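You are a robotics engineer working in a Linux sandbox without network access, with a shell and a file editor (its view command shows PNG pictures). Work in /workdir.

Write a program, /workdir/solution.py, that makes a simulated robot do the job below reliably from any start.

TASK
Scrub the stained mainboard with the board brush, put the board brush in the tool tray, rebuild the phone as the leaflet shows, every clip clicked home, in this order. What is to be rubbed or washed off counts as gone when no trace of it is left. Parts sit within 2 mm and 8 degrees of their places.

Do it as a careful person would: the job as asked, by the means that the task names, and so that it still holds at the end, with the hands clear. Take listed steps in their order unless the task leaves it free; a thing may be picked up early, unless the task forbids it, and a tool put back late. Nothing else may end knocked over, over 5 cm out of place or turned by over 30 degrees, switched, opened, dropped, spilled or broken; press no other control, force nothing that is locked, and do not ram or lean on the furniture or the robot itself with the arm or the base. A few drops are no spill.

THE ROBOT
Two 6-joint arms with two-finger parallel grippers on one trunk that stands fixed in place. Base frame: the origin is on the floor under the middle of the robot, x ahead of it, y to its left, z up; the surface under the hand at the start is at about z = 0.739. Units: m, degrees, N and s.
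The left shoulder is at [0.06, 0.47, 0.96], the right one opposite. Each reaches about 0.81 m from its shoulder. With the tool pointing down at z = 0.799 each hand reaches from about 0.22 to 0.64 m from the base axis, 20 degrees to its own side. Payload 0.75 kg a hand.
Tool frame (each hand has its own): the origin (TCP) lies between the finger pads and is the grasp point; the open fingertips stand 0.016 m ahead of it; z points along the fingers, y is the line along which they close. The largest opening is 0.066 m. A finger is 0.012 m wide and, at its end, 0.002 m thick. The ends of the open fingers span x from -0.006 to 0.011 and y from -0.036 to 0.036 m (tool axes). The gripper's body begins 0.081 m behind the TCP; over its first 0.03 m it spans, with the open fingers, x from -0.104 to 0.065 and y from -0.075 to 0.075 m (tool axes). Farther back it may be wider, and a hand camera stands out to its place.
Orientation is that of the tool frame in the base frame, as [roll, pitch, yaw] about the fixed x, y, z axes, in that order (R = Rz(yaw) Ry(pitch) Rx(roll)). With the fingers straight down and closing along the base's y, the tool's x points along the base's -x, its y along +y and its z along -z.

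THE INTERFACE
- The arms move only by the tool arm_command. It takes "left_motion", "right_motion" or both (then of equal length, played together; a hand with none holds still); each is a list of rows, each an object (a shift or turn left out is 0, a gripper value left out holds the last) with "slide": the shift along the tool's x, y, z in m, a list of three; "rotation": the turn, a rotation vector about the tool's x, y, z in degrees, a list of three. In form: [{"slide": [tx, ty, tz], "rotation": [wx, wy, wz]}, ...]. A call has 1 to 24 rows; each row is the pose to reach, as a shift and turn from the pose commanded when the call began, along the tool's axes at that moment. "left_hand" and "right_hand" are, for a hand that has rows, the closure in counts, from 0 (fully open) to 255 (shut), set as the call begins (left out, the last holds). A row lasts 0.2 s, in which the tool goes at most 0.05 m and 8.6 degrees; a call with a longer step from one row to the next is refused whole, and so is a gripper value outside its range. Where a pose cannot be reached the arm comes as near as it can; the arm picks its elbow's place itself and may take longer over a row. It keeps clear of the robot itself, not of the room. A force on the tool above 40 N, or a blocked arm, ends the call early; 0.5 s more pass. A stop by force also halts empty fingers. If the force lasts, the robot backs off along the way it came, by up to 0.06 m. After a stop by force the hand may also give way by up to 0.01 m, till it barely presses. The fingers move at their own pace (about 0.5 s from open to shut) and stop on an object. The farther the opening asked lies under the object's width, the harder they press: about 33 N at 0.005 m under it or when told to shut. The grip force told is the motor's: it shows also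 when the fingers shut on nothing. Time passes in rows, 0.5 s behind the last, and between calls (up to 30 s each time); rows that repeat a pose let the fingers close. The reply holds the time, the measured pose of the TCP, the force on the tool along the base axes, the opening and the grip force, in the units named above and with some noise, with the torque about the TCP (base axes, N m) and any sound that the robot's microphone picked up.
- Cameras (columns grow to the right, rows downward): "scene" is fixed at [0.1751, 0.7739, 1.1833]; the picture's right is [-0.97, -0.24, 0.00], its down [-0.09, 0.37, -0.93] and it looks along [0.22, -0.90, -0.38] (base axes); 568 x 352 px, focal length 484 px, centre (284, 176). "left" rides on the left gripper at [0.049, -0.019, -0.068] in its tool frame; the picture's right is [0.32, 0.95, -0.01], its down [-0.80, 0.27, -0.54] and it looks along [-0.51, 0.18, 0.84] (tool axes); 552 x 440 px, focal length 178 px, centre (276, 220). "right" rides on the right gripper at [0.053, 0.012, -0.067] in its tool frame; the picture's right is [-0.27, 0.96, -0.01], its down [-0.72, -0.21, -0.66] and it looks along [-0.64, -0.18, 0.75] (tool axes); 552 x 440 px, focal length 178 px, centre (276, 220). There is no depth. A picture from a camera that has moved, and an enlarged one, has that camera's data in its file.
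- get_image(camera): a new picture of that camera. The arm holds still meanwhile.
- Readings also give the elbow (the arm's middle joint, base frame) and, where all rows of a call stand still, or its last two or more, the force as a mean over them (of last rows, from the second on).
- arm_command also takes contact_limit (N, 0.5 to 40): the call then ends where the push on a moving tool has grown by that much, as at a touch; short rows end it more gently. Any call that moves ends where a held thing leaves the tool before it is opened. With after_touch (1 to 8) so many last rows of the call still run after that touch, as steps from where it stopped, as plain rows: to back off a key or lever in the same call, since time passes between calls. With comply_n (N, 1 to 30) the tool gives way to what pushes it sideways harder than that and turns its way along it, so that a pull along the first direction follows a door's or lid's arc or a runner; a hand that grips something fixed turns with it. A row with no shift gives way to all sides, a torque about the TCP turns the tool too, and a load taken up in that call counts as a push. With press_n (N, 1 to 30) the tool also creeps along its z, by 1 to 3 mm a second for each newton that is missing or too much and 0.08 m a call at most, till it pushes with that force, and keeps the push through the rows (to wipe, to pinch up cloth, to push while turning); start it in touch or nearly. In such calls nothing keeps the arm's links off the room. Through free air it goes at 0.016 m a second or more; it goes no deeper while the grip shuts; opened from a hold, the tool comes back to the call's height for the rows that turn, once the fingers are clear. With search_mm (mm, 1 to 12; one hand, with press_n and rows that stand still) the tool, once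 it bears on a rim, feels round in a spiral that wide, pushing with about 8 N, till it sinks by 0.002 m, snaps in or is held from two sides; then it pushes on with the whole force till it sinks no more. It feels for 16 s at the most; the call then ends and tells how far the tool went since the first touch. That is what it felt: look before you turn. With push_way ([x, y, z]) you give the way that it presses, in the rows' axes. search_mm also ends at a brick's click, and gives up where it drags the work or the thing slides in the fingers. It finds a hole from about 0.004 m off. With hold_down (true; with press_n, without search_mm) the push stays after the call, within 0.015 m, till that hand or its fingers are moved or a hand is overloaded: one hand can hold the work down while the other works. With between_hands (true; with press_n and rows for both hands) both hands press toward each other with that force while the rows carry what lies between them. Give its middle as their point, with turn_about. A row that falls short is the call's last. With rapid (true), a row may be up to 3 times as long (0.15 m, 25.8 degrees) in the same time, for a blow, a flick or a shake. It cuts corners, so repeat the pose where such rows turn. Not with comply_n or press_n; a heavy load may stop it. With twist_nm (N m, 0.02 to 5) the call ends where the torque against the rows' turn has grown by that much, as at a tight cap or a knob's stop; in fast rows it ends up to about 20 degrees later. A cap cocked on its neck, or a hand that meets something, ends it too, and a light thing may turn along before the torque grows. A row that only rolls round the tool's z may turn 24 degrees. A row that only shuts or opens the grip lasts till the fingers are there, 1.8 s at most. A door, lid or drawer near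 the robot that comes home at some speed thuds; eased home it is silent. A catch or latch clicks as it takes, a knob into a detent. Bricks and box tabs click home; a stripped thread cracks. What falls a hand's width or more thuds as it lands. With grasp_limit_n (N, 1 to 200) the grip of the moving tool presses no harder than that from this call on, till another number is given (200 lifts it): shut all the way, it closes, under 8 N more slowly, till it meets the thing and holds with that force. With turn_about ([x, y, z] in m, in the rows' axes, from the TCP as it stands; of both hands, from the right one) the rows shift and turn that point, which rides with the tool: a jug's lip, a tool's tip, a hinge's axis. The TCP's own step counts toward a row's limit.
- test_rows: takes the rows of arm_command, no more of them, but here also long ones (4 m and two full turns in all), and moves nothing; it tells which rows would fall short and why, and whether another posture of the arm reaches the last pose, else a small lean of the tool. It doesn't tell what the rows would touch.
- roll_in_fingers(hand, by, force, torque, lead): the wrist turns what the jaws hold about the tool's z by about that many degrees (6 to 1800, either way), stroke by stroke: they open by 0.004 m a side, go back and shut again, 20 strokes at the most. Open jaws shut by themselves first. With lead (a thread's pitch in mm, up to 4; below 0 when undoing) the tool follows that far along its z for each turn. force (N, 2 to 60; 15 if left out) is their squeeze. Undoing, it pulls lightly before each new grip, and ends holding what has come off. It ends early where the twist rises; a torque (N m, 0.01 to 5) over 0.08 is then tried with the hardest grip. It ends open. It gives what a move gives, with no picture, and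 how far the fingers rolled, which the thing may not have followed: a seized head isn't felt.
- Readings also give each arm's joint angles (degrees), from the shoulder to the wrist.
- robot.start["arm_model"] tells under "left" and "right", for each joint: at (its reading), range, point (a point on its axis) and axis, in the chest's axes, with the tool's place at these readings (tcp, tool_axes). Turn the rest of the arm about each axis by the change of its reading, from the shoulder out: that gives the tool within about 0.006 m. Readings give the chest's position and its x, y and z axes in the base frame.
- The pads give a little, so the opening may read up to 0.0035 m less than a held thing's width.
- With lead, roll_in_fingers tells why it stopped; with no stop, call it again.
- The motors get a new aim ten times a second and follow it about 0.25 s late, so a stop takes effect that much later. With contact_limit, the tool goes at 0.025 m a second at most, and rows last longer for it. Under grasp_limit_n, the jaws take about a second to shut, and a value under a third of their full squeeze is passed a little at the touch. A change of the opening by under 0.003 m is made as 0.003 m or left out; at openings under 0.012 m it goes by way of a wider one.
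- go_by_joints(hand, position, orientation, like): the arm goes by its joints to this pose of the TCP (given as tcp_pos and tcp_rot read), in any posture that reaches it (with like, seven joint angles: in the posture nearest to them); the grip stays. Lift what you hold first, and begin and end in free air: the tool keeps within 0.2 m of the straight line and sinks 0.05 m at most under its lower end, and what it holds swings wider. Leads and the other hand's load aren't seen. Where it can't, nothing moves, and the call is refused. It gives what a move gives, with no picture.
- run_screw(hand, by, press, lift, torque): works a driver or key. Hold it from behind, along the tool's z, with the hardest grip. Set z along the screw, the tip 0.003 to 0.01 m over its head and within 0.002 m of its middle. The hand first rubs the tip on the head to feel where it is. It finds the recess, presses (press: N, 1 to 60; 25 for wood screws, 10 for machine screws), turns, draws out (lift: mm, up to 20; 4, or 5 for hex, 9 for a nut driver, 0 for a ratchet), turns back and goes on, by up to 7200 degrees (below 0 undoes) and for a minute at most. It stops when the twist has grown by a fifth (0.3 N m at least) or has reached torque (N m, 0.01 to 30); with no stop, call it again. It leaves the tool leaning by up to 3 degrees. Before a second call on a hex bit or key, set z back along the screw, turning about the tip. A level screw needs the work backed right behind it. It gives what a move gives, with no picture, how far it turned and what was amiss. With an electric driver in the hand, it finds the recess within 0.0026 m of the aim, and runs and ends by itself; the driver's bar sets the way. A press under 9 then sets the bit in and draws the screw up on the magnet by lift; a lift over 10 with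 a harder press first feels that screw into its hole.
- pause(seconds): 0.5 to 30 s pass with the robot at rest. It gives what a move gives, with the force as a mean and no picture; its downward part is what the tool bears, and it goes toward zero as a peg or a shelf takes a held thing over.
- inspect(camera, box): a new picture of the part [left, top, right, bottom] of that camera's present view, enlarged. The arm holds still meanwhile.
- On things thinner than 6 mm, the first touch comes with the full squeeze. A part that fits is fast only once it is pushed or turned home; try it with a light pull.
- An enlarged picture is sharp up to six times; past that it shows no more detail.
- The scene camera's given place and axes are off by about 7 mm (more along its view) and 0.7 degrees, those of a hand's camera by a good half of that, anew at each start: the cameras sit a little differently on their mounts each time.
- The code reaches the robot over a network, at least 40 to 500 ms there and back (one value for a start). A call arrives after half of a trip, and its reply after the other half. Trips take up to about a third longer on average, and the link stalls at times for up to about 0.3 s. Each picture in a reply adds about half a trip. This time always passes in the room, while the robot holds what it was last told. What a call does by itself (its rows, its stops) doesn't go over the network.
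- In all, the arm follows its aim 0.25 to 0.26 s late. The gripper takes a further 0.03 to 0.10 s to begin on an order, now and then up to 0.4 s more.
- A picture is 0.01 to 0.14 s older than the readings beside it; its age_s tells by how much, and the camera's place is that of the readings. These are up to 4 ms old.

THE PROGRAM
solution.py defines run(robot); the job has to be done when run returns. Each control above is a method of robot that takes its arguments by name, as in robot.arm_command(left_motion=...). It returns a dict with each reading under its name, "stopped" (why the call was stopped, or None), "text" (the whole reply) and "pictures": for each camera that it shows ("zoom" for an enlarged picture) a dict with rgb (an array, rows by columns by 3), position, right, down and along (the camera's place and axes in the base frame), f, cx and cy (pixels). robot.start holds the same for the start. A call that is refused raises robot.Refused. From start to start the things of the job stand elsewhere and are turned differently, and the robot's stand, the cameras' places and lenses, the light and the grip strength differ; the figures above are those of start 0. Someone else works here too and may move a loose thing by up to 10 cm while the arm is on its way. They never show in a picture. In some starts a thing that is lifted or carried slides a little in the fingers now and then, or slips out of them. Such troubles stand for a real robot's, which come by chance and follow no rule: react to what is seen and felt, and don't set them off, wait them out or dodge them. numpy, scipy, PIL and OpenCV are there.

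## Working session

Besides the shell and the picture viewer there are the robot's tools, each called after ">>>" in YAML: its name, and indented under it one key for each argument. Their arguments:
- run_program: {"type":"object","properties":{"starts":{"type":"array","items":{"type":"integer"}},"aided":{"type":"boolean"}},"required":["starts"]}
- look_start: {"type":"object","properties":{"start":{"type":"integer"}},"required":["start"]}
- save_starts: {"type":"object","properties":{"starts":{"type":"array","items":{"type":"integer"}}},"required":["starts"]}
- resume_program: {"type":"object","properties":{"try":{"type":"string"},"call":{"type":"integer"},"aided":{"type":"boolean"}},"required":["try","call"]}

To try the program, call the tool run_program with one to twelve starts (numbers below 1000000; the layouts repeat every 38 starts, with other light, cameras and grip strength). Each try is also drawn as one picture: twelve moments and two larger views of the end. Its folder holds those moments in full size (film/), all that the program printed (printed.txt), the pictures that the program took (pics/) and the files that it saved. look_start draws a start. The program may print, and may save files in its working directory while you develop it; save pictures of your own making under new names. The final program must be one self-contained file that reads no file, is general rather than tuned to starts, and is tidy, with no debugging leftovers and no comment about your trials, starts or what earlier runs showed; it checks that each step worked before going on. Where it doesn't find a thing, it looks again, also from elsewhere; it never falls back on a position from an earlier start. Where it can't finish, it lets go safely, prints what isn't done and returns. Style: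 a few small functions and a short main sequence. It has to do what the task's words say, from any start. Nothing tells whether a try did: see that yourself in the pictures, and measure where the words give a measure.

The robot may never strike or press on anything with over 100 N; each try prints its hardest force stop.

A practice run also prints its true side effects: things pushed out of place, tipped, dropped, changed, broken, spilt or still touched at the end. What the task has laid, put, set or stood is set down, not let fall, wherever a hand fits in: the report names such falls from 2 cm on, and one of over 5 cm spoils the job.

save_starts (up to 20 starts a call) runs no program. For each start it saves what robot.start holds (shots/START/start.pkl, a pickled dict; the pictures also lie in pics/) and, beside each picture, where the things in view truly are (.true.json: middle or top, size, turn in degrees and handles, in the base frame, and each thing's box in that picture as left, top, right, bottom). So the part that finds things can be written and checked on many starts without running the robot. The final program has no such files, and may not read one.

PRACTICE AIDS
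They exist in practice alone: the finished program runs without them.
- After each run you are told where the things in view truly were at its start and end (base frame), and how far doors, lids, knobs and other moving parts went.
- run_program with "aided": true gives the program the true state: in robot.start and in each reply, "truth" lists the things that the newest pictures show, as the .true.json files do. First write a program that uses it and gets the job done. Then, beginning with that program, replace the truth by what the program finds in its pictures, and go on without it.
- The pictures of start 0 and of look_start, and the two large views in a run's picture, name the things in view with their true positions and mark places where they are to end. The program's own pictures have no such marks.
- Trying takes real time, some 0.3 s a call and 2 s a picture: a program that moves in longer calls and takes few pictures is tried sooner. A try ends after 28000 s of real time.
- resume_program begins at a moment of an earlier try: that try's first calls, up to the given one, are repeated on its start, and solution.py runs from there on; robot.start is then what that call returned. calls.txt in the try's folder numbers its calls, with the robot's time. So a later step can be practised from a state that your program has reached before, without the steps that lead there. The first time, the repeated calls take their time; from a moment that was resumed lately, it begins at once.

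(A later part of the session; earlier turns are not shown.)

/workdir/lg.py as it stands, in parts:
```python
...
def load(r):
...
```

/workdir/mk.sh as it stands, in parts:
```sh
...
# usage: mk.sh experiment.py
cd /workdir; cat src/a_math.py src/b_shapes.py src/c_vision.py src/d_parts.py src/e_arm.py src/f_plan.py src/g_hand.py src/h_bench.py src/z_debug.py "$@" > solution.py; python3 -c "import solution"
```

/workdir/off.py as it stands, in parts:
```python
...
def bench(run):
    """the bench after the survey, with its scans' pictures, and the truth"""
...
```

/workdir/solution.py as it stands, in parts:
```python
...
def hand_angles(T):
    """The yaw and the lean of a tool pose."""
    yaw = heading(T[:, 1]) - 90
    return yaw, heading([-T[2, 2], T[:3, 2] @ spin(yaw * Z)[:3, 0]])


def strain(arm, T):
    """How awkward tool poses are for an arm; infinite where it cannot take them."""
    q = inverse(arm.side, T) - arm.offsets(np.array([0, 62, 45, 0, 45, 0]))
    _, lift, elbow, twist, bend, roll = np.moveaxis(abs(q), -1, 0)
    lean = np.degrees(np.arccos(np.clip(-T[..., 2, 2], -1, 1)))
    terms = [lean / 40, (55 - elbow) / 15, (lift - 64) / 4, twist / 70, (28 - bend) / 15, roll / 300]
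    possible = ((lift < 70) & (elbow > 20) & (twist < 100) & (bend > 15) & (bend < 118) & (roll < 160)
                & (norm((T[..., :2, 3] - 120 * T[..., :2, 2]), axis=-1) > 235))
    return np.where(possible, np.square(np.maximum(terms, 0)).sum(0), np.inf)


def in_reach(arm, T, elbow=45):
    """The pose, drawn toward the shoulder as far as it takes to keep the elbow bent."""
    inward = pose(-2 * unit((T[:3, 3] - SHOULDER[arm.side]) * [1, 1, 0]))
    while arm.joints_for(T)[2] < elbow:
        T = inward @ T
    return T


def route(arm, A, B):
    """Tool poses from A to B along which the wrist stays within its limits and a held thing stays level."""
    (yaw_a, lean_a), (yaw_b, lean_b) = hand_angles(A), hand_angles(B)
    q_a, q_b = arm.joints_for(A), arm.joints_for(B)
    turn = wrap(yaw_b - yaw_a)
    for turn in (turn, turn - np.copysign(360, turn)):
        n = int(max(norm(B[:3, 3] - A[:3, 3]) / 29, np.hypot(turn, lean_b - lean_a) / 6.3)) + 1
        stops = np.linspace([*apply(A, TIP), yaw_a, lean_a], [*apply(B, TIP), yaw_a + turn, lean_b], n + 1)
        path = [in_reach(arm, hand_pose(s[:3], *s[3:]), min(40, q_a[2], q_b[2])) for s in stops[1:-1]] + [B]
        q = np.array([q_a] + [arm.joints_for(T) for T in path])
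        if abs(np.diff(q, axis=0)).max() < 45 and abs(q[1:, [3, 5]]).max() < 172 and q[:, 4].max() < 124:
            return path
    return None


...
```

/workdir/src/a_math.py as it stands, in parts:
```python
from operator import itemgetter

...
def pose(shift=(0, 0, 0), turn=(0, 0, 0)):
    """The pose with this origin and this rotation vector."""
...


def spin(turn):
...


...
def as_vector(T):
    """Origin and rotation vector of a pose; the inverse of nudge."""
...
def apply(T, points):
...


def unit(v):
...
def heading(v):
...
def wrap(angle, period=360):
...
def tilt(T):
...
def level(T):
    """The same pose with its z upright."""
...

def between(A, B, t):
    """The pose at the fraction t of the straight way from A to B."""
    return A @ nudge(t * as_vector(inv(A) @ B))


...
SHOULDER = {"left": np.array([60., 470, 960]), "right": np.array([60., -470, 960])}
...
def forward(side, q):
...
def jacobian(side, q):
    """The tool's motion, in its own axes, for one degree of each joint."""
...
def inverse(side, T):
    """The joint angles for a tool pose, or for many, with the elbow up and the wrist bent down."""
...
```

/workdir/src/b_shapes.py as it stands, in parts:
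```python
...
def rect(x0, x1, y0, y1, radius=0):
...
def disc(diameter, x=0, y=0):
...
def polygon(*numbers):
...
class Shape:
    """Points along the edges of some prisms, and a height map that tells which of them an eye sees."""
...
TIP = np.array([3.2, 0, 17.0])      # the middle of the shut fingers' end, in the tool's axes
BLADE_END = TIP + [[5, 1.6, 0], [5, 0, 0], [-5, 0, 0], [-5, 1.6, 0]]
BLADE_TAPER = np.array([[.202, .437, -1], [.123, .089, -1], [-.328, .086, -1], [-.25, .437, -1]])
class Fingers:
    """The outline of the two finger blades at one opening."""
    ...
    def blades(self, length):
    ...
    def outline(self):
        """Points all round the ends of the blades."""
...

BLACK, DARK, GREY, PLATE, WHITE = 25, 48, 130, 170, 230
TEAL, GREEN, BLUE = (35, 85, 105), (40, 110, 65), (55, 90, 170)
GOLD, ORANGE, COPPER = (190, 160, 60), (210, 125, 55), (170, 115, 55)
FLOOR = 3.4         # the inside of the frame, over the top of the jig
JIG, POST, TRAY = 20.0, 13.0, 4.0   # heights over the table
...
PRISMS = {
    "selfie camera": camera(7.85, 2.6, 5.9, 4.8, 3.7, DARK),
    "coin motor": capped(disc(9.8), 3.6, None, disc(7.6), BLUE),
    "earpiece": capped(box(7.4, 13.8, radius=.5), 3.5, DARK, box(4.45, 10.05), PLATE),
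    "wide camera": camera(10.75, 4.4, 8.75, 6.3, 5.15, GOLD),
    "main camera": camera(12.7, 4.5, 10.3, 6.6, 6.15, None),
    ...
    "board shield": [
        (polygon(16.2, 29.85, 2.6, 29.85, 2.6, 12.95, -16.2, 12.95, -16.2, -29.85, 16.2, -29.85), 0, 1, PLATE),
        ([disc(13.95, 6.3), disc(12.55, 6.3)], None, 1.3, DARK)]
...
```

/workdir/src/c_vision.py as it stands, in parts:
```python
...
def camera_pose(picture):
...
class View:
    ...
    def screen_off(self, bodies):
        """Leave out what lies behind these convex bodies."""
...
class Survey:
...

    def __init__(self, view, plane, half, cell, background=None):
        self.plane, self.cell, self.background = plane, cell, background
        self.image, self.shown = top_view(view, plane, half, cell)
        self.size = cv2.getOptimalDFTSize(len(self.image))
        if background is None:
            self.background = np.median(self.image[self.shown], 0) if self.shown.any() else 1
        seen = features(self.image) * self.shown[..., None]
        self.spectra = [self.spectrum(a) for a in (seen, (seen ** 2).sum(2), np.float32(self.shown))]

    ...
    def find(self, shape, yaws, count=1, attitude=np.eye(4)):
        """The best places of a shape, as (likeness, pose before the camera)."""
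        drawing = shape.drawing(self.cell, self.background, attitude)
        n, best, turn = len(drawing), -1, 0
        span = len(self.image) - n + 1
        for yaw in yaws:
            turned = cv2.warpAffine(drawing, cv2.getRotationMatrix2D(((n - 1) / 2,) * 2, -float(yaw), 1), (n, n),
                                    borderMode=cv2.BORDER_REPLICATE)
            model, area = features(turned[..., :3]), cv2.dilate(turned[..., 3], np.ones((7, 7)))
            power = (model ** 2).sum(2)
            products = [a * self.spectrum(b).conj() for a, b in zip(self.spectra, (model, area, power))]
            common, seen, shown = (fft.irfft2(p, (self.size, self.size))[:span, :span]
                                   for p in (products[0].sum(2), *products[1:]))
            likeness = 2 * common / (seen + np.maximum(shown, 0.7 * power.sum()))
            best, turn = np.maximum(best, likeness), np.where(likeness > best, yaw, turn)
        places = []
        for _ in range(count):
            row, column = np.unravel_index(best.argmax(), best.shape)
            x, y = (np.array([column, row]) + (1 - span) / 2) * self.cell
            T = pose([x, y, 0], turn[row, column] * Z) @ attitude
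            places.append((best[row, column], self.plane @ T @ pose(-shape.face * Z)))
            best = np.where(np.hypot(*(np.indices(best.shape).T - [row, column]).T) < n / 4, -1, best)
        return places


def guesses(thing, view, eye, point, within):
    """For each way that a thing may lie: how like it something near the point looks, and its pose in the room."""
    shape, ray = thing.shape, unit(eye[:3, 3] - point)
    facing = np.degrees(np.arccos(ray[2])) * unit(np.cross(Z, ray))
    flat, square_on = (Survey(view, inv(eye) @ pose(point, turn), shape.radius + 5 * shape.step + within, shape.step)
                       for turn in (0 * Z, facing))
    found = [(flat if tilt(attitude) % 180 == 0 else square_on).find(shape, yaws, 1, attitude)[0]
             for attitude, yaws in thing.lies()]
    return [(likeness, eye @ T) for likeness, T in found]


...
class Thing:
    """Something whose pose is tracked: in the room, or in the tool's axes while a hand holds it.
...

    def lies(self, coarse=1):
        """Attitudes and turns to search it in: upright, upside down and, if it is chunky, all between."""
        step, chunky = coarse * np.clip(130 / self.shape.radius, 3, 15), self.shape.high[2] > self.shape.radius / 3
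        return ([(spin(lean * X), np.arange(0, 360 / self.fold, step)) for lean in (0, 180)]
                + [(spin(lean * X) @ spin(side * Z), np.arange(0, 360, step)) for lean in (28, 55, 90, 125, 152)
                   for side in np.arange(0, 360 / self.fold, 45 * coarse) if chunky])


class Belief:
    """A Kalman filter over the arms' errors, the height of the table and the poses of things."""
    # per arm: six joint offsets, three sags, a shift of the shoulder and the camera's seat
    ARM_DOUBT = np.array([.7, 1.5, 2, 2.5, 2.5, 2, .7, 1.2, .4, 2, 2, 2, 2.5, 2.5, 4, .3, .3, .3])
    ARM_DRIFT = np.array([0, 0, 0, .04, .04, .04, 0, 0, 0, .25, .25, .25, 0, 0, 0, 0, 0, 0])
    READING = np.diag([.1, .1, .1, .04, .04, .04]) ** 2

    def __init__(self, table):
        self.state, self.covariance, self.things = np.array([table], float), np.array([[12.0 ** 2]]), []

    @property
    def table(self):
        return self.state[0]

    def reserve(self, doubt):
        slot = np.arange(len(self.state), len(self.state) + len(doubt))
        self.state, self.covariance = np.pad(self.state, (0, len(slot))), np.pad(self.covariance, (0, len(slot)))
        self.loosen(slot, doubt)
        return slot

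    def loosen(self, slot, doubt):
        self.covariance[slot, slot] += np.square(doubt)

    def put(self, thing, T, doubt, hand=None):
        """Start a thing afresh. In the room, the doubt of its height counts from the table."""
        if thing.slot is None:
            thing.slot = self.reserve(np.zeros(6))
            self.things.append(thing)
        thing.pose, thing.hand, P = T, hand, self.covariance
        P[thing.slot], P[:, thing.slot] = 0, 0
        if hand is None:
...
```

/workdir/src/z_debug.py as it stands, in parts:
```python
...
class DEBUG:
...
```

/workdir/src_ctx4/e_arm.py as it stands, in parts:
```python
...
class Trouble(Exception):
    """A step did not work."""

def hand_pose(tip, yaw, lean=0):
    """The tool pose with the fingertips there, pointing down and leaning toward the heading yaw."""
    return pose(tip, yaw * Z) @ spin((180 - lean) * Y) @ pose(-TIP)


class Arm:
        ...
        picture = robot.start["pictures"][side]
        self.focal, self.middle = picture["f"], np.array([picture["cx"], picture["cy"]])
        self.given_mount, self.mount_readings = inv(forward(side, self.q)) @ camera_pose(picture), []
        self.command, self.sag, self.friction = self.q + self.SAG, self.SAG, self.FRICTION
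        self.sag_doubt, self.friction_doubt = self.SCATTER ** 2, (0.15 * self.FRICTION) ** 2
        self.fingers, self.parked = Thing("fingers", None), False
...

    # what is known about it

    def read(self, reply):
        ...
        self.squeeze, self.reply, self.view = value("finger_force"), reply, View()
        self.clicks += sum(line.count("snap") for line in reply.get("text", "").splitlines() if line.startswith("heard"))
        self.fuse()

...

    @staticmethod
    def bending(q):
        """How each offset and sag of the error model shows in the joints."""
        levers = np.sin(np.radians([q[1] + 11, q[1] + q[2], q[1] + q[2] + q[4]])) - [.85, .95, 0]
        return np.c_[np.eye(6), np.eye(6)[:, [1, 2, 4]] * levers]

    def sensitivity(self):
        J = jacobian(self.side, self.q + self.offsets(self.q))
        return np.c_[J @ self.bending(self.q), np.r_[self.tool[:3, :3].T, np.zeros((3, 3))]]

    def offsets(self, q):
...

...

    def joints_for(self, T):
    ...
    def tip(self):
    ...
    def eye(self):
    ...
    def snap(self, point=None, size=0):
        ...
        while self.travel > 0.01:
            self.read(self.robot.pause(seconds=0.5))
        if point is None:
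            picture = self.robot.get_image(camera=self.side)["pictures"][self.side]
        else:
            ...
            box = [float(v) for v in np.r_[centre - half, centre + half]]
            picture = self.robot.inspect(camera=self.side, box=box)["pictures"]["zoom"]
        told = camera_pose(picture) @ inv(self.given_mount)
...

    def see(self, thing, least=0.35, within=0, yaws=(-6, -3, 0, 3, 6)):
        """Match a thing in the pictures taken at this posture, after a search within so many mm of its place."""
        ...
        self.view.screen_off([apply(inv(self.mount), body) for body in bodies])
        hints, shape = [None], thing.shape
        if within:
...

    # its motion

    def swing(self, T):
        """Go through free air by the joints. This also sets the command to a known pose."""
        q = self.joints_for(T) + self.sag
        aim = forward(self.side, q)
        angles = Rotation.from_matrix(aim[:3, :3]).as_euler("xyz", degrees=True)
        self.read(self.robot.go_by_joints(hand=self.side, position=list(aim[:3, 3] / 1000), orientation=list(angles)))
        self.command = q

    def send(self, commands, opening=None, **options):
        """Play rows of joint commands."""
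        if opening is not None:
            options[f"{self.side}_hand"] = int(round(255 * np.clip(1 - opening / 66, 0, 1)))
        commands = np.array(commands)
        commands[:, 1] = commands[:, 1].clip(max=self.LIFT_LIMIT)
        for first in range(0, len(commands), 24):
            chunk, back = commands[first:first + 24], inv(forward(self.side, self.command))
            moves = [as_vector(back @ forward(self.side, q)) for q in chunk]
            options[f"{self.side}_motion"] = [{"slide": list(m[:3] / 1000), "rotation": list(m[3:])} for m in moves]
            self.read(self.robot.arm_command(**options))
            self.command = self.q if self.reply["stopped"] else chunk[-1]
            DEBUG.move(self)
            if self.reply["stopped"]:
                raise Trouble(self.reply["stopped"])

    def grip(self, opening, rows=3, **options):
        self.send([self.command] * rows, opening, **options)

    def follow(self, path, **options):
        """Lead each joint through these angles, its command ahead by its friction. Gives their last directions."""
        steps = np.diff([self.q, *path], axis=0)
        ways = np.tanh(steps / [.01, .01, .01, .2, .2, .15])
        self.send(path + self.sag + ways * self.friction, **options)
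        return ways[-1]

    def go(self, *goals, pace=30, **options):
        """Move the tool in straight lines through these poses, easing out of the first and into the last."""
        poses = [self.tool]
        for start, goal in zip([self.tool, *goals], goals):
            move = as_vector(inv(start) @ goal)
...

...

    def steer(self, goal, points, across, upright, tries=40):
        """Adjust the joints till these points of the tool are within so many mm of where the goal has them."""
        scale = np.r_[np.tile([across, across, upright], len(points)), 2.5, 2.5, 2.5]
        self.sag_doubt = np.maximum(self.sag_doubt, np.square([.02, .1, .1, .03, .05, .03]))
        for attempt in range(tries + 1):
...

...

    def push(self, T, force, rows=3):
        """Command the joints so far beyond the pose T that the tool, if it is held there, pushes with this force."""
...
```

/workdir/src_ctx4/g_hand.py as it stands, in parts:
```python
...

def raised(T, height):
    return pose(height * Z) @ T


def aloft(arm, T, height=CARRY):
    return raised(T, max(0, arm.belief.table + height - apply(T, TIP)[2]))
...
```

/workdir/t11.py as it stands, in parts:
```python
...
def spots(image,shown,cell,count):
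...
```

```bash
cd /workdir && python3 - <<'E'
s=open('src/e_arm.py').read()
a=s.index('    SAG = ');b=s.index('    # what is known about it')
s=s[:a]+'''    # Command minus angle, in the middle of the friction, for the levers of the upper arm, the forearm and the hand.
    SAG = -np.array([[0, 0, 0], [.96, .64, .13], [0, .45, .08], [0, 0, 0], [0, 0, .35], [0, 0, 0]])
    FRICTION = np.array([.33, .66, .42, .14, .12, .27])     # half the dead band; the shoulder's per degree of sag
    SCATTER = np.array([.06, .12, .18, .14, .2, .12])       # of where a joint comes to rest
    STIFFNESS = np.radians([43, 265, 227, 10, 37, 10.4]) * 1000     # N mm per degree
    LIFT_LIMIT = 69.9

    def __init__(self, robot, belief, side):
        self.robot, self.belief, self.side = robot, belief, side
        self.slot, self.load, self.clicks, self.q = belief.reserve(belief.ARM_DOUBT), None, 0, 0
        self.read(robot.start)
        picture = robot.start["pictures"][side]
        self.focal, self.middle = picture["f"], np.array([picture["cx"], picture["cy"]])
        self.given_mount, self.mount_readings = inv(forward(side, self.q)) @ camera_pose(picture), []
        self.command, self.trim, self.friction, self.dither = self.q, np.zeros(6), self.FRICTION, 0.12
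        self.trim_doubt, self.friction_doubt = (0.5 * self.SCATTER) ** 2, (0.12 * self.FRICTION) ** 2
        self.fingers = Thing("fingers", None)
        belief.put(self.fingers, np.eye(4), np.zeros(6), self)

    def call(self, control, **arguments):
        try:
            reply = getattr(self.robot, control)(**arguments)
        except self.robot.Refused as refusal:
            raise Trouble(f"{control} was refused: {refusal}") from None
        self.clicks += sum(line.count("snap") for line in reply["text"].splitlines() if line.startswith("heard"))
        return reply

'''+s[b:]
s=s.replace('''        self.clicks += sum(line.count("snap") for line in reply.get("text", "").splitlines() if line.startswith("heard"))
''','')
s=s.replace('self.robot.pause(seconds=0.5)','self.call("pause", seconds=0.5)').replace('self.robot.get_image(camera','self.call("get_image", camera').replace('self.robot.inspect(camera','self.call("inspect", camera')
s=s.replace('''    @staticmethod
    def bending(q):
        """How each offset and sag of the error model shows in the joints."""
        levers = np.sin(np.radians([q[1] + 11, q[1] + q[2], q[1] + q[2] + q[4]])) - [.85, .95, 0]
        return np.c_[np.eye(6), np.eye(6)[:, [1, 2, 4]] * levers]
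''','''    @staticmethod
    def levers(q):
        return np.sin(np.radians([q[1] + 11, q[1] + q[2], q[1] + q[2] + q[4]]))

    def bending(self, q):
        """How each offset and bend of the error model shows in the joints."""
        return np.c_[np.eye(6), np.eye(6)[:, [1, 2, 4]] * (self.levers(q) - [.85, .95, 0])]
''')
a=s.index('    def see(self');b=s.index('        hints, shape = ')
s=s[:a]+'''    def sight(self, hiding=()):
        """The view from this posture, but for what the fingers and these things hide, and its eye."""
        bodies = [apply(self.tool, blade) for blade in Fingers(self.opening).blades(60)]
        bodies += [apply(thing.place, thing.shape.points) for thing in hiding]
        self.view.screen_off([apply(inv(self.eye), body) for body in bodies])
        return self.view, self.eye

    def see(self, thing, least=0.35, within=0, yaws=(-6, -3, 0, 3, 6), hiding=()):
        """Match a thing in the pictures taken at this posture, after a search within so many mm of its place."""
        if thing is not self.fingers:
            self.sight(hiding)
'''+s[b:]
a=s.index('    # its motion');b=s.index('    def steer(self')
s=s[:a]+'''    # its motion

    def dead_band(self, q):
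        """What the friction's measure is multiplied by: the shoulder's grows with its load."""
        return np.array([1, -self.SAG[1] @ self.levers(q), 1, 1, 1, 1])

    def lead(self, q, ways=0):
        """The command that brings the joints to these angles when they move these ways."""
        return q + self.SAG @ self.levers(q) + self.trim + ways * self.friction * self.dead_band(q)

    def swing(self, T):
        """Go through free air by the joints. This also sets the command to a known pose."""
        q = self.lead(self.joints_for(T))
        aim = forward(self.side, q)
        angles = Rotation.from_matrix(aim[:3, :3]).as_euler("xyz", degrees=True)
        self.read(self.call("go_by_joints", hand=self.side, position=list(aim[:3, 3] / 1000), orientation=list(angles),
                            like=list(np.insert(q, 2, 0))))
        self.command = q

    def send(self, commands, opening=None, **options):
        """Play rows of joint commands."""
        if opening is not None:
            options[f"{self.side}_hand"] = int(round(255 * np.clip(1 - opening / 66, 0, 1)))
        rows = [self.command]
        for q in np.minimum(commands, [360, self.LIFT_LIMIT, 360, 360, 360, 360]):
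            n = rows_between(forward(self.side, rows[-1]), forward(self.side, q), 46, 8)
            rows += list(np.linspace(rows[-1], q, n + 1)[1:])
        for k in range(1, len(rows), 24):
            chunk, back = rows[k:k + 24], inv(forward(self.side, self.command))
            moves = [as_vector(back @ forward(self.side, q)) for q in chunk]
            options[f"{self.side}_motion"] = [{"slide": list(m[:3] / 1000), "rotation": list(m[3:])} for m in moves]
            self.read(self.call("arm_command", **options))
            self.command = self.q if self.reply["stopped"] else chunk[-1]
            DEBUG.move(self)
            if self.reply["stopped"]:
                raise Trouble(self.reply["stopped"])

    def grip(self, opening, rows=3, **options):
        self.send([self.command] * rows, opening, **options)

    def follow(self, path, **options):
        """Lead each joint through these angles, its command ahead by its friction. Gives their last directions."""
        ways = np.tanh(np.diff([self.q, *path], axis=0) / [.02, .01, .01, .2, .2, .15])
        self.send([self.lead(q, way) for q, way in zip(path, ways)], **options)
        return ways[-1]

    def go(self, *goals, pace=30, **options):
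        """Move the tool in straight lines through these poses, easing out of the first and into the last."""
        poses = [self.tool]
        for start, goal in zip([self.tool, *goals], goals):
            n = rows_between(start, goal, pace, 6.5)
            poses += [between(start, goal, step / n) for step in range(1, n + 1)]
        poses[1:1] = [between(*poses[:2], 0.3)]
        poses[-1:-1] = [between(*poses[-2:], 0.65)]
        self.follow([self.joints_for(T) for T in poses[1:]], **options)

    def rise(self, height, pace=6):
        self.go(raised(self.tool, height), pace=pace)

    def adjust(self, step):
        """Make one small step of the joints, and learn their trim and friction from the miss."""
        before, way = self.q, np.tanh(step / [.01, .01, .01, .2, .2, .15])
        command = self.lead(before + step, way)
        if abs(command - self.command)[:3].max() < 0.15 and not step[1]:
            # The motors ignore a command that barely changes, so vary the shoulder's within its dead band.
            command[1] += np.copysign(0.2, command[1] - self.command[1])
        self.send([command])
        stuck = (abs(self.q - before) < 0.04) * [1, 1, 1, 0, 0, 1]
        miss, way = (before + step - self.q + 0.1 * way * stuck).clip(-.5, .5), way * self.dead_band(before)
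        gain = (step != 0) / (self.trim_doubt + way ** 2 * self.friction_doubt + self.SCATTER ** 2)
        self.trim = (self.trim + gain * self.trim_doubt * miss).clip(-2.5 * self.SCATTER, 2.5 * self.SCATTER)
        self.friction = (self.friction + gain * self.friction_doubt * way * miss).clip(*np.outer([.5, 1.6], self.FRICTION))
        self.trim_doubt = self.trim_doubt * (1 - gain * self.trim_doubt) + (0.02 * self.FRICTION) ** 2
        self.friction_doubt = self.friction_doubt * (1 - gain * way ** 2 * self.friction_doubt) + (0.02 * self.FRICTION) ** 2

'''+s[b:]
s=s.replace(", self.dither = self.q, np.zeros(6), self.FRICTION, 0.12"," = self.q, np.zeros(6), self.FRICTION")
s=s.replace("self.sag_doubt = np.maximum(self.sag_doubt, np.square([.02, .1, .1, .03, .05, .03]))","self.trim_doubt = np.maximum(self.trim_doubt, (0.3 * self.SCATTER) ** 2)")
a=s.index('    def push(self')
s=s[:a]+'''    def push(self, force, *poses):
        """Command the joints so far beyond these poses that the tool, if it is held up there, bears down so hard."""
        commands, before = [], self.q
        for T in poses:
            q, down = self.joints_for(T), -force * T[2, :3]
            give = np.degrees(jacobian(self.side, q).T) @ np.r_[down, np.radians(np.cross(TIP, down))] / self.STIFFNESS
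            commands.append(self.lead(q, np.r_[np.tanh(5 * (q - before)[0]), np.sign(force), 0, 0, 0, 0]) + give)
            before = q
        self.send([(self.command + commands[0]) / 2, *commands])
'''
s=s.replace('''def hand_pose(tip''','''def rows_between(A, B, shift, turn):
    """In how many steps of at most this shift and turn the pose A gets to B."""
    move = as_vector(inv(A) @ B)
    return int(max(norm(move[:3]) / shift, norm(move[3:]) / turn)) + 1


def hand_pose(tip''')
open('src/e_arm.py','w').write(s)

s=open('src/a_math.py').read()
s=s.replace('''def between(A''','''def raised(T, height):
    return pose(height * Z) @ T


def between(A''')
open('src/a_math.py','w').write(s)

s=open('src/c_vision.py').read()
s=s.replace("six joint offsets, three sags,","six joint offsets, three bends under weight,")
s=s.replace('''    def lies(self''','''    @property
    def place(self):
        return self.hand.tool @ self.pose if self.hand else self.pose

    @property
    def middle(self):
        return apply(self.place, self.shape.face * Z)

    @property
    def foot(self):
        return apply(self.place, self.shape.hull)[:, 2].min()

    def lies(self''')
s=s.replace('''    def __init__(self, view, plane, half, cell, background=None):
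        self.plane, self.cell, self.background = plane, cell, background
''','''    def __init__(self, view, plane, half, cell, background=None):
        self.plane, self.cell = plane, cell
''').replace('''        if background is None:
            self.background = np.median(self.image[self.shown], 0) if self.shown.any() else 1
''','''        self.background = background or min(TRAY_WHITE, 1.3 * np.median(np.append(self.image[self.shown], 100)))
''')
s=s.replace('''def guesses(''','''    def spots(self, count):
        """Places, as poses before the camera, where something small stands out from even ground."""
        def around(image, ring):
            return np.array([np.roll(image, np.round(shift / self.cell).astype(int), (0, 1)) for shift in ring])
        tone = np.log(self.image)
        ring = around(tone, disc(24)[::2])
        ground = np.median(ring, 0)
        inner, outer = (norm(a - ground, axis=3).clip(0, 0.6) for a in (around(tone, [*disc(3)[2::8], *disc(7)[::4]]), ring))
        rough, line = np.sort(outer, 0)[:12].mean(0), np.minimum(outer[:8], outer[8:]).max(0)
        merit = np.float32((inner.mean(0) - 2 * rough - line / 2) * around(self.shown, disc(20)[::4]).all(0))
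        peaks = np.argwhere((merit == cv2.dilate(merit, np.ones((9, 9)))) & (merit > 0.08))
        peaks = peaks[np.argsort(-merit[tuple(peaks.T)])[:count]]
        return [self.plane @ pose([x, y, 0]) for y, x in (peaks + (1 - len(merit)) / 2) * self.cell]


def guesses(''').replace("        return places\n\n\n    def spots","        return places\n\n    def spots")
open('src/c_vision.py','w').write(s)

s=open('src/b_shapes.py').read()
s=s.replace("BLACK, DARK, GREY, PLATE, WHITE = 25, 48, 130, 170, 230","BLACK, DARK, GREY, PLATE, TRAY_WHITE, WHITE = 25, 48, 130, 170, 215, 245")
s=s.replace("-16.2, -29.85, 16.2, -29.85), 0, 1, PLATE)","-16.2, -29.85, 16.2, -29.85), 0, 1, WHITE)")
s+='''
BRUSH_SIDE = polygon(89.4, 1.5, 88, 3.3, 85, 4.8, 78, 5.8, 70, 5.8, 63, 5, 59, 3.1, 50, 3, 35, 3.4, 20, 4.5, 12, 5.8, 4, 6.6,
                     -12, 5.8, -30, 6.7, -47, 7.3, -60, 7.1, -75, 6.4, -85, 5, -89.3, 2.2)
PRISMS["board brush"] = [(np.r_[BRUSH_SIDE, BRUSH_SIDE[::-1] * [1, -1]], None, 9, ORANGE),
                         (rect(-70.5, -11, -4.2, 4.2, 1), None, 13.5, WHITE)]
BRISTLES = np.array([75, 0, -3.3])      # the middle of their ends
'''
open('src/b_shapes.py','w').write(s)
E
cat > src/d_parts.py <<'E'


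class Item(Thing):
    """A thing to be carried.

    grips: middle, direction and width of the places to pinch it, and what speaks against each;
    waist: at what height it is pinched; depth: how far under that the fingertips reach.
    """

    def __init__(self, name, fold, grips, waist, depth):
        super().__init__(name, Shape(PRISMS[name]), fold)
        self.grips, self.waist, self.depth = grips, waist, depth
        self.small, self.thin = self.shape.radius < 12, depth > waist
        self.clutter, self.misses = None, []


class Part(Item):
    """A part of the phone, with its place in the frame and the points where it is pressed till it clicks."""

    def __init__(self, name, seat, *description, buttons=()):
        super().__init__(name, *description)
        self.seats, self.buttons = [pose(seat, 360 * k / self.fold * Z) for k in range(self.fold)], buttons


def across(length, width):
    return [(0, 0, 0, width, 0), (0, 0, 90, length, 0)]


def square(width):
    return across(width, width) + [(0, 0, yaw, 1.4 * width, 3) for yaw in (45, 135)]


def around(diameter):
    return [(0, 0, yaw, diameter, 0) for yaw in range(0, 180, 15)]


def board_brush():
    return Item("board brush", 1, [(42, 0, 0, 6.4, 0)], 9, 5)


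def phone_parts():
    """The parts in the order of the leaflet."""
    middle = [(0, 0)]
    return [
        Part("selfie camera", (-67, 6.5, FLOOR), 4, square(7.85), 2, 1.8, buttons=middle),
        Part("coin motor", (-67, -24, FLOOR), 24, around(9.8), 2.2, 1.8),
        Part("earpiece", (-67, -8, FLOOR), 2, across(7.4, 13.8), 2.2, 1.8),
        Part("wide camera", (-48, 22, FLOOR), 4, square(10.75), 2.4, 1.8, buttons=middle),
        Part("main camera", (-63.5, 22, FLOOR), 4, square(12.7), 2.4, 1.8, buttons=middle),
        Part("stained mainboard", (-29.65, 0, FLOOR), 1, [(-12.85, -7, 90, 33, 0), (-20, -9.45, 0, 45.5, 4)], 1.5, 3),
        Part("loudspeaker", (62.7, 18.4, FLOOR), 2, across(20, 26.6), 2.4, 1.8, buttons=middle),
        Part("charging board", (62.8, -14.3, FLOOR), 1, across(19.85, 34.85), 1.5, 3),
        Part("flat battery", (13.25, 4.1, FLOOR), 1, [(x, 0, 0, 55.2, (x / 20) ** 2) for x in (0, -14, 14, -28, 28)], 2.3, 2),
        Part("link ribbon", (26.2, -28.4, FLOOR + 2.6), 2, [(0, 0, 0, 6, 0)], 0.9, 2.4, buttons=middle),
        Part("board shield", (-42, 0, FLOOR + 2.9), 1, [(0, -6, 90, 32.4, 0), (-7, -8.45, 0, 42.8, 4)], 0.5, 2.7,
             buttons=[(-2, -6)]),
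        Part("fingerprint sensor", (-35.6, 0, FLOOR + 4.1), 24, around(11.6), 1.2, 3, buttons=middle),
        Part("back cover", (0, 0, 8.8), 1, [(-53, -10, 0, 49.4, 0), (-58.6, 0, 90, 33.4, 0.5)], 1.1, 2.9,
             buttons=[(0, 0), (55, 0), (-58, -8)]),
        Part("camera bezel", (-55.6, 21.8, 10.4), 2, across(33.9, 19), 1.1, 2.6, buttons=middle)]
E
cat > src/f_plan.py <<'E'


# ---------------------------------------------------------------- planning

CARRY = 46      # how high over the table the fingertips travel
BODY = np.array([[x, y, -81.] for x in (-104, 65) for y in (-50, 50)])      # corners of the gripper's body
SHANKS = np.concatenate([Fingers(20).blades(length) for length in (25, 50)])[:, [4, 7]].reshape(-1, 3)


def hand_angles(T):
    """The yaw and the lean of a tool pose."""
    yaw = heading(T[:, 1]) - 90
    return yaw, heading([-T[2, 2], T[:3, 2] @ spin(yaw * Z)[:3, 0]])


def spread(poses, points):
    """The points at each of many poses."""
    return points @ np.swapaxes(poses[..., :3, :3], -1, -2) + poses[..., None, :3, 3]


def strain(arm, T):
    """How awkward tool poses are for an arm; infinite where it cannot take them."""
    q = inverse(arm.side, T) - arm.offsets(np.array([0, 62, 45, 0, 45, 0]))
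    _, lift, elbow, twist, bend, roll = np.moveaxis(abs(q), -1, 0)
    lean = np.degrees(np.arccos(np.clip(-T[..., 2, 2], -1, 1)))
    terms = [lean / 40, (55 - elbow) / 15, (lift - 64) / 4, twist / 70, (28 - bend) / 15, roll / 300]
    possible = ((lift < 70) & (elbow > 20) & (twist < 100) & (bend > 15) & (bend < 118) & (roll < 160)
                & (norm((T[..., :2, 3] - 120 * T[..., :2, 2]), axis=-1) > 235))
    return np.where(possible, np.square(np.maximum(terms, 0)).sum(0), np.inf)


def effort(bench, T):
    """The strain of tool poses for each arm; infinite too where the hand would meet the jig or the trays."""
    cost = np.array([strain(arm, T) for arm in bench.arms])
    some = np.isfinite(cost).any(0)
    x, y, z = np.moveaxis(spread(inv(bench.phone.pose) @ T[some], np.r_[BODY, SHANKS]), -1, 0)
    blocked = ((abs(x) < 102) & (abs(y) < 60) & (z < 7)).any(1) | (z[:, :len(BODY)] < 16 - JIG).any(1)
    cost[:, some] += np.where(blocked, np.inf, 0)
    return cost


def aloft(arm, T, height=CARRY):
    return raised(T, max(0, arm.belief.table + height - apply(T, TIP)[2]))


def in_reach(arm, T, elbow=45):
    """The pose, drawn toward the shoulder as far as it takes to keep the elbow bent."""
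    inward = pose(-2 * unit((T[:3, 3] - SHOULDER[arm.side]) * [1, 1, 0]))
    while arm.joints_for(T)[2] < elbow:
        T = inward @ T
    return T


def route(arm, A, B):
    """Tool poses from A to B along which the wrist stays within its limits and a held thing stays level."""
    (yaw_a, lean_a), (yaw_b, lean_b) = hand_angles(A), hand_angles(B)
    q_a, q_b = arm.joints_for(A), arm.joints_for(B)
    turn = wrap(yaw_b - yaw_a)
    for turn in (turn, turn - np.copysign(360, turn)):
        n = int(max(norm(B[:3, 3] - A[:3, 3]) / 29, np.hypot(turn, lean_b - lean_a) / 6.3)) + 1
        stops = np.linspace([*apply(A, TIP), yaw_a, lean_a], [*apply(B, TIP), yaw_a + turn, lean_b], n + 1)
        path = [in_reach(arm, hand_pose(s[:3], *s[3:]), min(40, q_a[2], q_b[2])) for s in stops[1:-1]] + [B]
        q = np.array([q_a] + [arm.joints_for(T) for T in path])
        if abs(np.diff(q, axis=0)).max() < 45 and abs(q[1:, [3, 5]]).max() < 172 and q[:, 4].max() < 124:
            return path
    return None


def pinch(lean, depth):
    """The tool pose with the blades centred on the origin and their lowest corner so far under it."""
    T = hand_pose([0, 0, 5 * abs(np.sin(np.radians(lean))) - depth], 0, lean)
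    blade = apply(T, np.r_[BLADE_END[1:3], BLADE_END[1:3] + 30 * BLADE_TAPER[1:3]])
    corner = blade[:2, 2].argmin()
    sides = [np.interp(0, blade[i, 2] + [0, 1e-3, 2e-3], blade[i, 0]) for i in ([corner, 0, 2], [corner, 1, 3])]
    return pose(-np.mean(sides) * X) @ T


def on_posts(item, table):
    return tilt(item.pose) < 10 and POST - 4 < item.pose[2, 3] - table < POST + 4.5


def grasps(item, table):
    """All ways to pinch an item where it lies: tool poses, widths, and what speaks against each."""
    options, floor = [], table + TRAY if on_posts(item, table) else item.foot
    for x, y, yaw, width, against in item.grips:
        centre, closing = apply(item.pose, [x, y, item.waist]), (item.pose @ spin(yaw * Z))[:3, 1]
        fingers = Fingers(width + 6).outline()[::7]
        for lean in range(-40, 51, 5):
            T = pinch(lean, min(item.depth, centre[2] - floor))
            for flip, shift in product((-90, 90), (0,) if item.thin else (0, -3.5, 3.5)):
                G = pose(centre, (heading(closing) + flip) * Z) @ pose(shift * X) @ T
                crowded = 0 if on_posts(item, table) else item.clutter(apply(inv(item.pose) @ G, fingers))
                missed = sum(np.exp(-(norm(as_vector(inv(G) @ item.pose @ M)[3:]) / 25) ** 2) for M in item.misses)
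                options.append((G, width, against + abs(shift) / 4 + 15 * closing[2] ** 2 + 25 * crowded + 2 * missed))
    return [np.array(column) for column in zip(*options)]


def easiest(bench, cost, starts, ends, widths):
    """Of the ways to carry, indexed by arm, end and grasp, the cheapest that a wrist can follow."""
    for a, end, g in zip(*np.unravel_index(np.argsort(cost, None)[:150], cost.shape)):
        arm = bench.arms[a]
        if np.isfinite(cost[a, end, g]) and route(arm, aloft(arm, starts[g]), aloft(arm, ends[end, g])):
            return Carry(arm, starts[g], widths[g], ends[end, g], end, cost[a, end, g])
    return Carry(None, None, 0, None, 0, np.inf)


Carry = namedtuple("Carry", "arm start width end goal cost")


def plan_carry(bench, item, goals, stops=()):
    """The first leg of the easiest way to one of the goals, if need be by way of stops on the table."""
    starts, widths, against = grasps(item, bench.belief.table)
    ends = np.array([*goals, *stops])[:, None] @ inv(level(item.pose)) @ starts
    cost, is_stop = effort(bench, ends), np.arange(len(ends)) >= len(goals)
    rest = np.where(is_stop, np.inf, 0)
    for _ in range(2):
        onward = (cost + rest[:, None]).min(1, keepdims=True)
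        rest[is_stop] = 1.5 + 1.5 * item.thin + (cost + onward).min((0, 2))[is_stop]
    return easiest(bench, (effort(bench, starts) + against)[:, None] + cost + rest[:, None], starts, ends, widths)


def plan_turn(bench, item, stops):
    """The carry to one of the stops that turns an item farthest toward upright."""
    starts, widths, against = grasps(item, bench.belief.table)
    options = [(stop[:3, 3] + height * Z, heading(stop[:3, 3] - shoulder), lean) for stop in stops[::len(stops) // 6 + 1]
               for shoulder in SHOULDER.values() for lean in range(-45, 61, 5) for height in (8, 14, 20)]
    ends = np.array([hand_pose(*option) for option in options])
    up = unit(item.pose[:3, 2] @ starts[:, :3, :3] * [1, 0, 1])
    askew = np.degrees(np.arccos(np.clip(ends[:, 2, :3] @ up.T, -1, 1)))
    release = effort(bench, ends) + [(tip[2] - bench.belief.table) / 15 for tip, _, _ in options]
    cost = (effort(bench, starts) + against)[:, None] + release[..., None] + askew / 12 + 5 * (askew > 91)
    return easiest(bench, cost, starts, np.broadcast_to(ends[:, None], (*askew.shape, 4, 4)), widths)
E
sed -i 's/^from operator import itemgetter/from collections import namedtuple\nfrom itertools import product\nfrom operator import itemgetter/' src/a_math.py
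grep -n "leaflet\|cloth" -r shots/4/pics/000_scene.true.json | head -3; python3 - <<'E'
import sys;sys.path.insert(0,'/workdir')
import lg
L=lg.load('030_start18');tr=[l for l in L if l[0]=='scans'][0][2]
for n in tr:
    if any(k in n for k in('leaf','cloth','scope','stain','guide','sheet')): print(n,{k:v for k,v in tr[n].items() if k!='box'})
print(list(tr))
E
```

```text
stained mainboard {'name': 'stained mainboard', 'centre': [0.328, 0.178, 0.751], 'size': [0.059, 0.064, 0.003], 'yaw': -56.0, 'tilt': 0, 'foot_top_z': [0.749, 0.753]}
screen cloth {'name': 'screen cloth', 'centre': [0.334, 0.405, 0.758], 'corners': [[0.274, 0.343, 0.745], [0.401, 0.324, 0.743], [0.418, 0.465, 0.743], [0.226, 0.418, 0.737]], 'top_z': 0.803, 'own_corners': [[0.418, 0.465, 0.743], [0.375, 0.462, 0.738], [0.226, 0.418, 0.737], [0.401, 0.324, 0.743]], 'lies_open': 0.24}
microscope stand {'name': 'microscope stand', 'centre': [0.604, 0.583, 0.857], 'size': [0.21, 0.263, 0.242], 'yaw': -58.0, 'tilt': 0, 'foot_top_z': [0.736, 0.979]}
phone leaflet {'name': 'phone leaflet', 'centre': [0.765, 0.062, 0.869], 'size': [0.42, 0.193, 0.265], 'yaw': -63.0, 'tilt': 0, 'foot_top_z': [0.736, 1.002]}
['board brush', 'stained mainboard', 'tool tray', 'charging board', 'flat battery', 'wide camera', 'loudspeaker', 'link ribbon', 'board shield', 'fingerprint sensor', 'back cover', 'camera bezel', 'small parts tray', 'screen cloth', 'phone frame', 'phone jig', 'microscope stand', 'earpiece', 'selfie camera', 'coin motor', 'main camera', 'large parts tray', 'phone leaflet']
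```

```bash
cd /workdir && grep -rhi "short\|itself\|reach" runs/*/log.txt runs/*/printed.txt | cut -c1-330 | sed 's/[0-9.]\+/N/g' | sort | uniq -c | sort -rn | head -12; grep -rh TEXT runs/*/log.txt | sed 's/^[^T]*//; s/[0-9.]\+/N/g' | cut -c1-250 | sort | uniq -c | sort -rn | head
```

```text
      1 left hand out of reach, approached as far as the arm can: row N (row N: joint N at its end (N is at the shoulder); short by N m and N degrees)
      1 [N]   TEXT ["left hand out of reach, approached as far as the arm can: row N (row N: the arm would meet the robot's body; short by N m and N degrees)"]
    368 TEXT None ['stops so far: N, the hardest at N N']
    202 TEXT None ["left joints allow a turn about the tool's z of: [N, -N]"]
      6 TEXT ['heard: snap']
      4 TEXT ['stopped in row N (right hand): the held thing left the tool; the commanded pose is now the measured one']
      2 TEXT stopped in row N (right hand): the force on the tool passed its limit at N N (the readings are from after the stop); the commanded pose is now the measured one ['stops so far: N, the hardest at N N', 'stopped in row N (right hand): the force on 
      1 TEXT stopped in row N (right hand): the held thing left the tool; the commanded pose is now the measured one ['stopped in row N (right hand): the held thing left the tool; the commanded pose is now the measured one']
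      1 TEXT ['stopped in row N (right hand): the force on the tool passed its limit at N N (the readings are from after the stop); the commanded pose is now the measured one']
      1 TEXT ['stopped in row N (left hand): the held thing left the tool; the commanded pose is now the measured one']
      1 TEXT ['stopped in row N (left hand): the force on the tool passed its limit at N N (the readings are from after the stop); the commanded pose is now the measured one']
      1 TEXT ["left hand out of reach, approached as far as the arm can: row N (row N: the arm would meet the robot's body; short by N m and N degrees)"]
```

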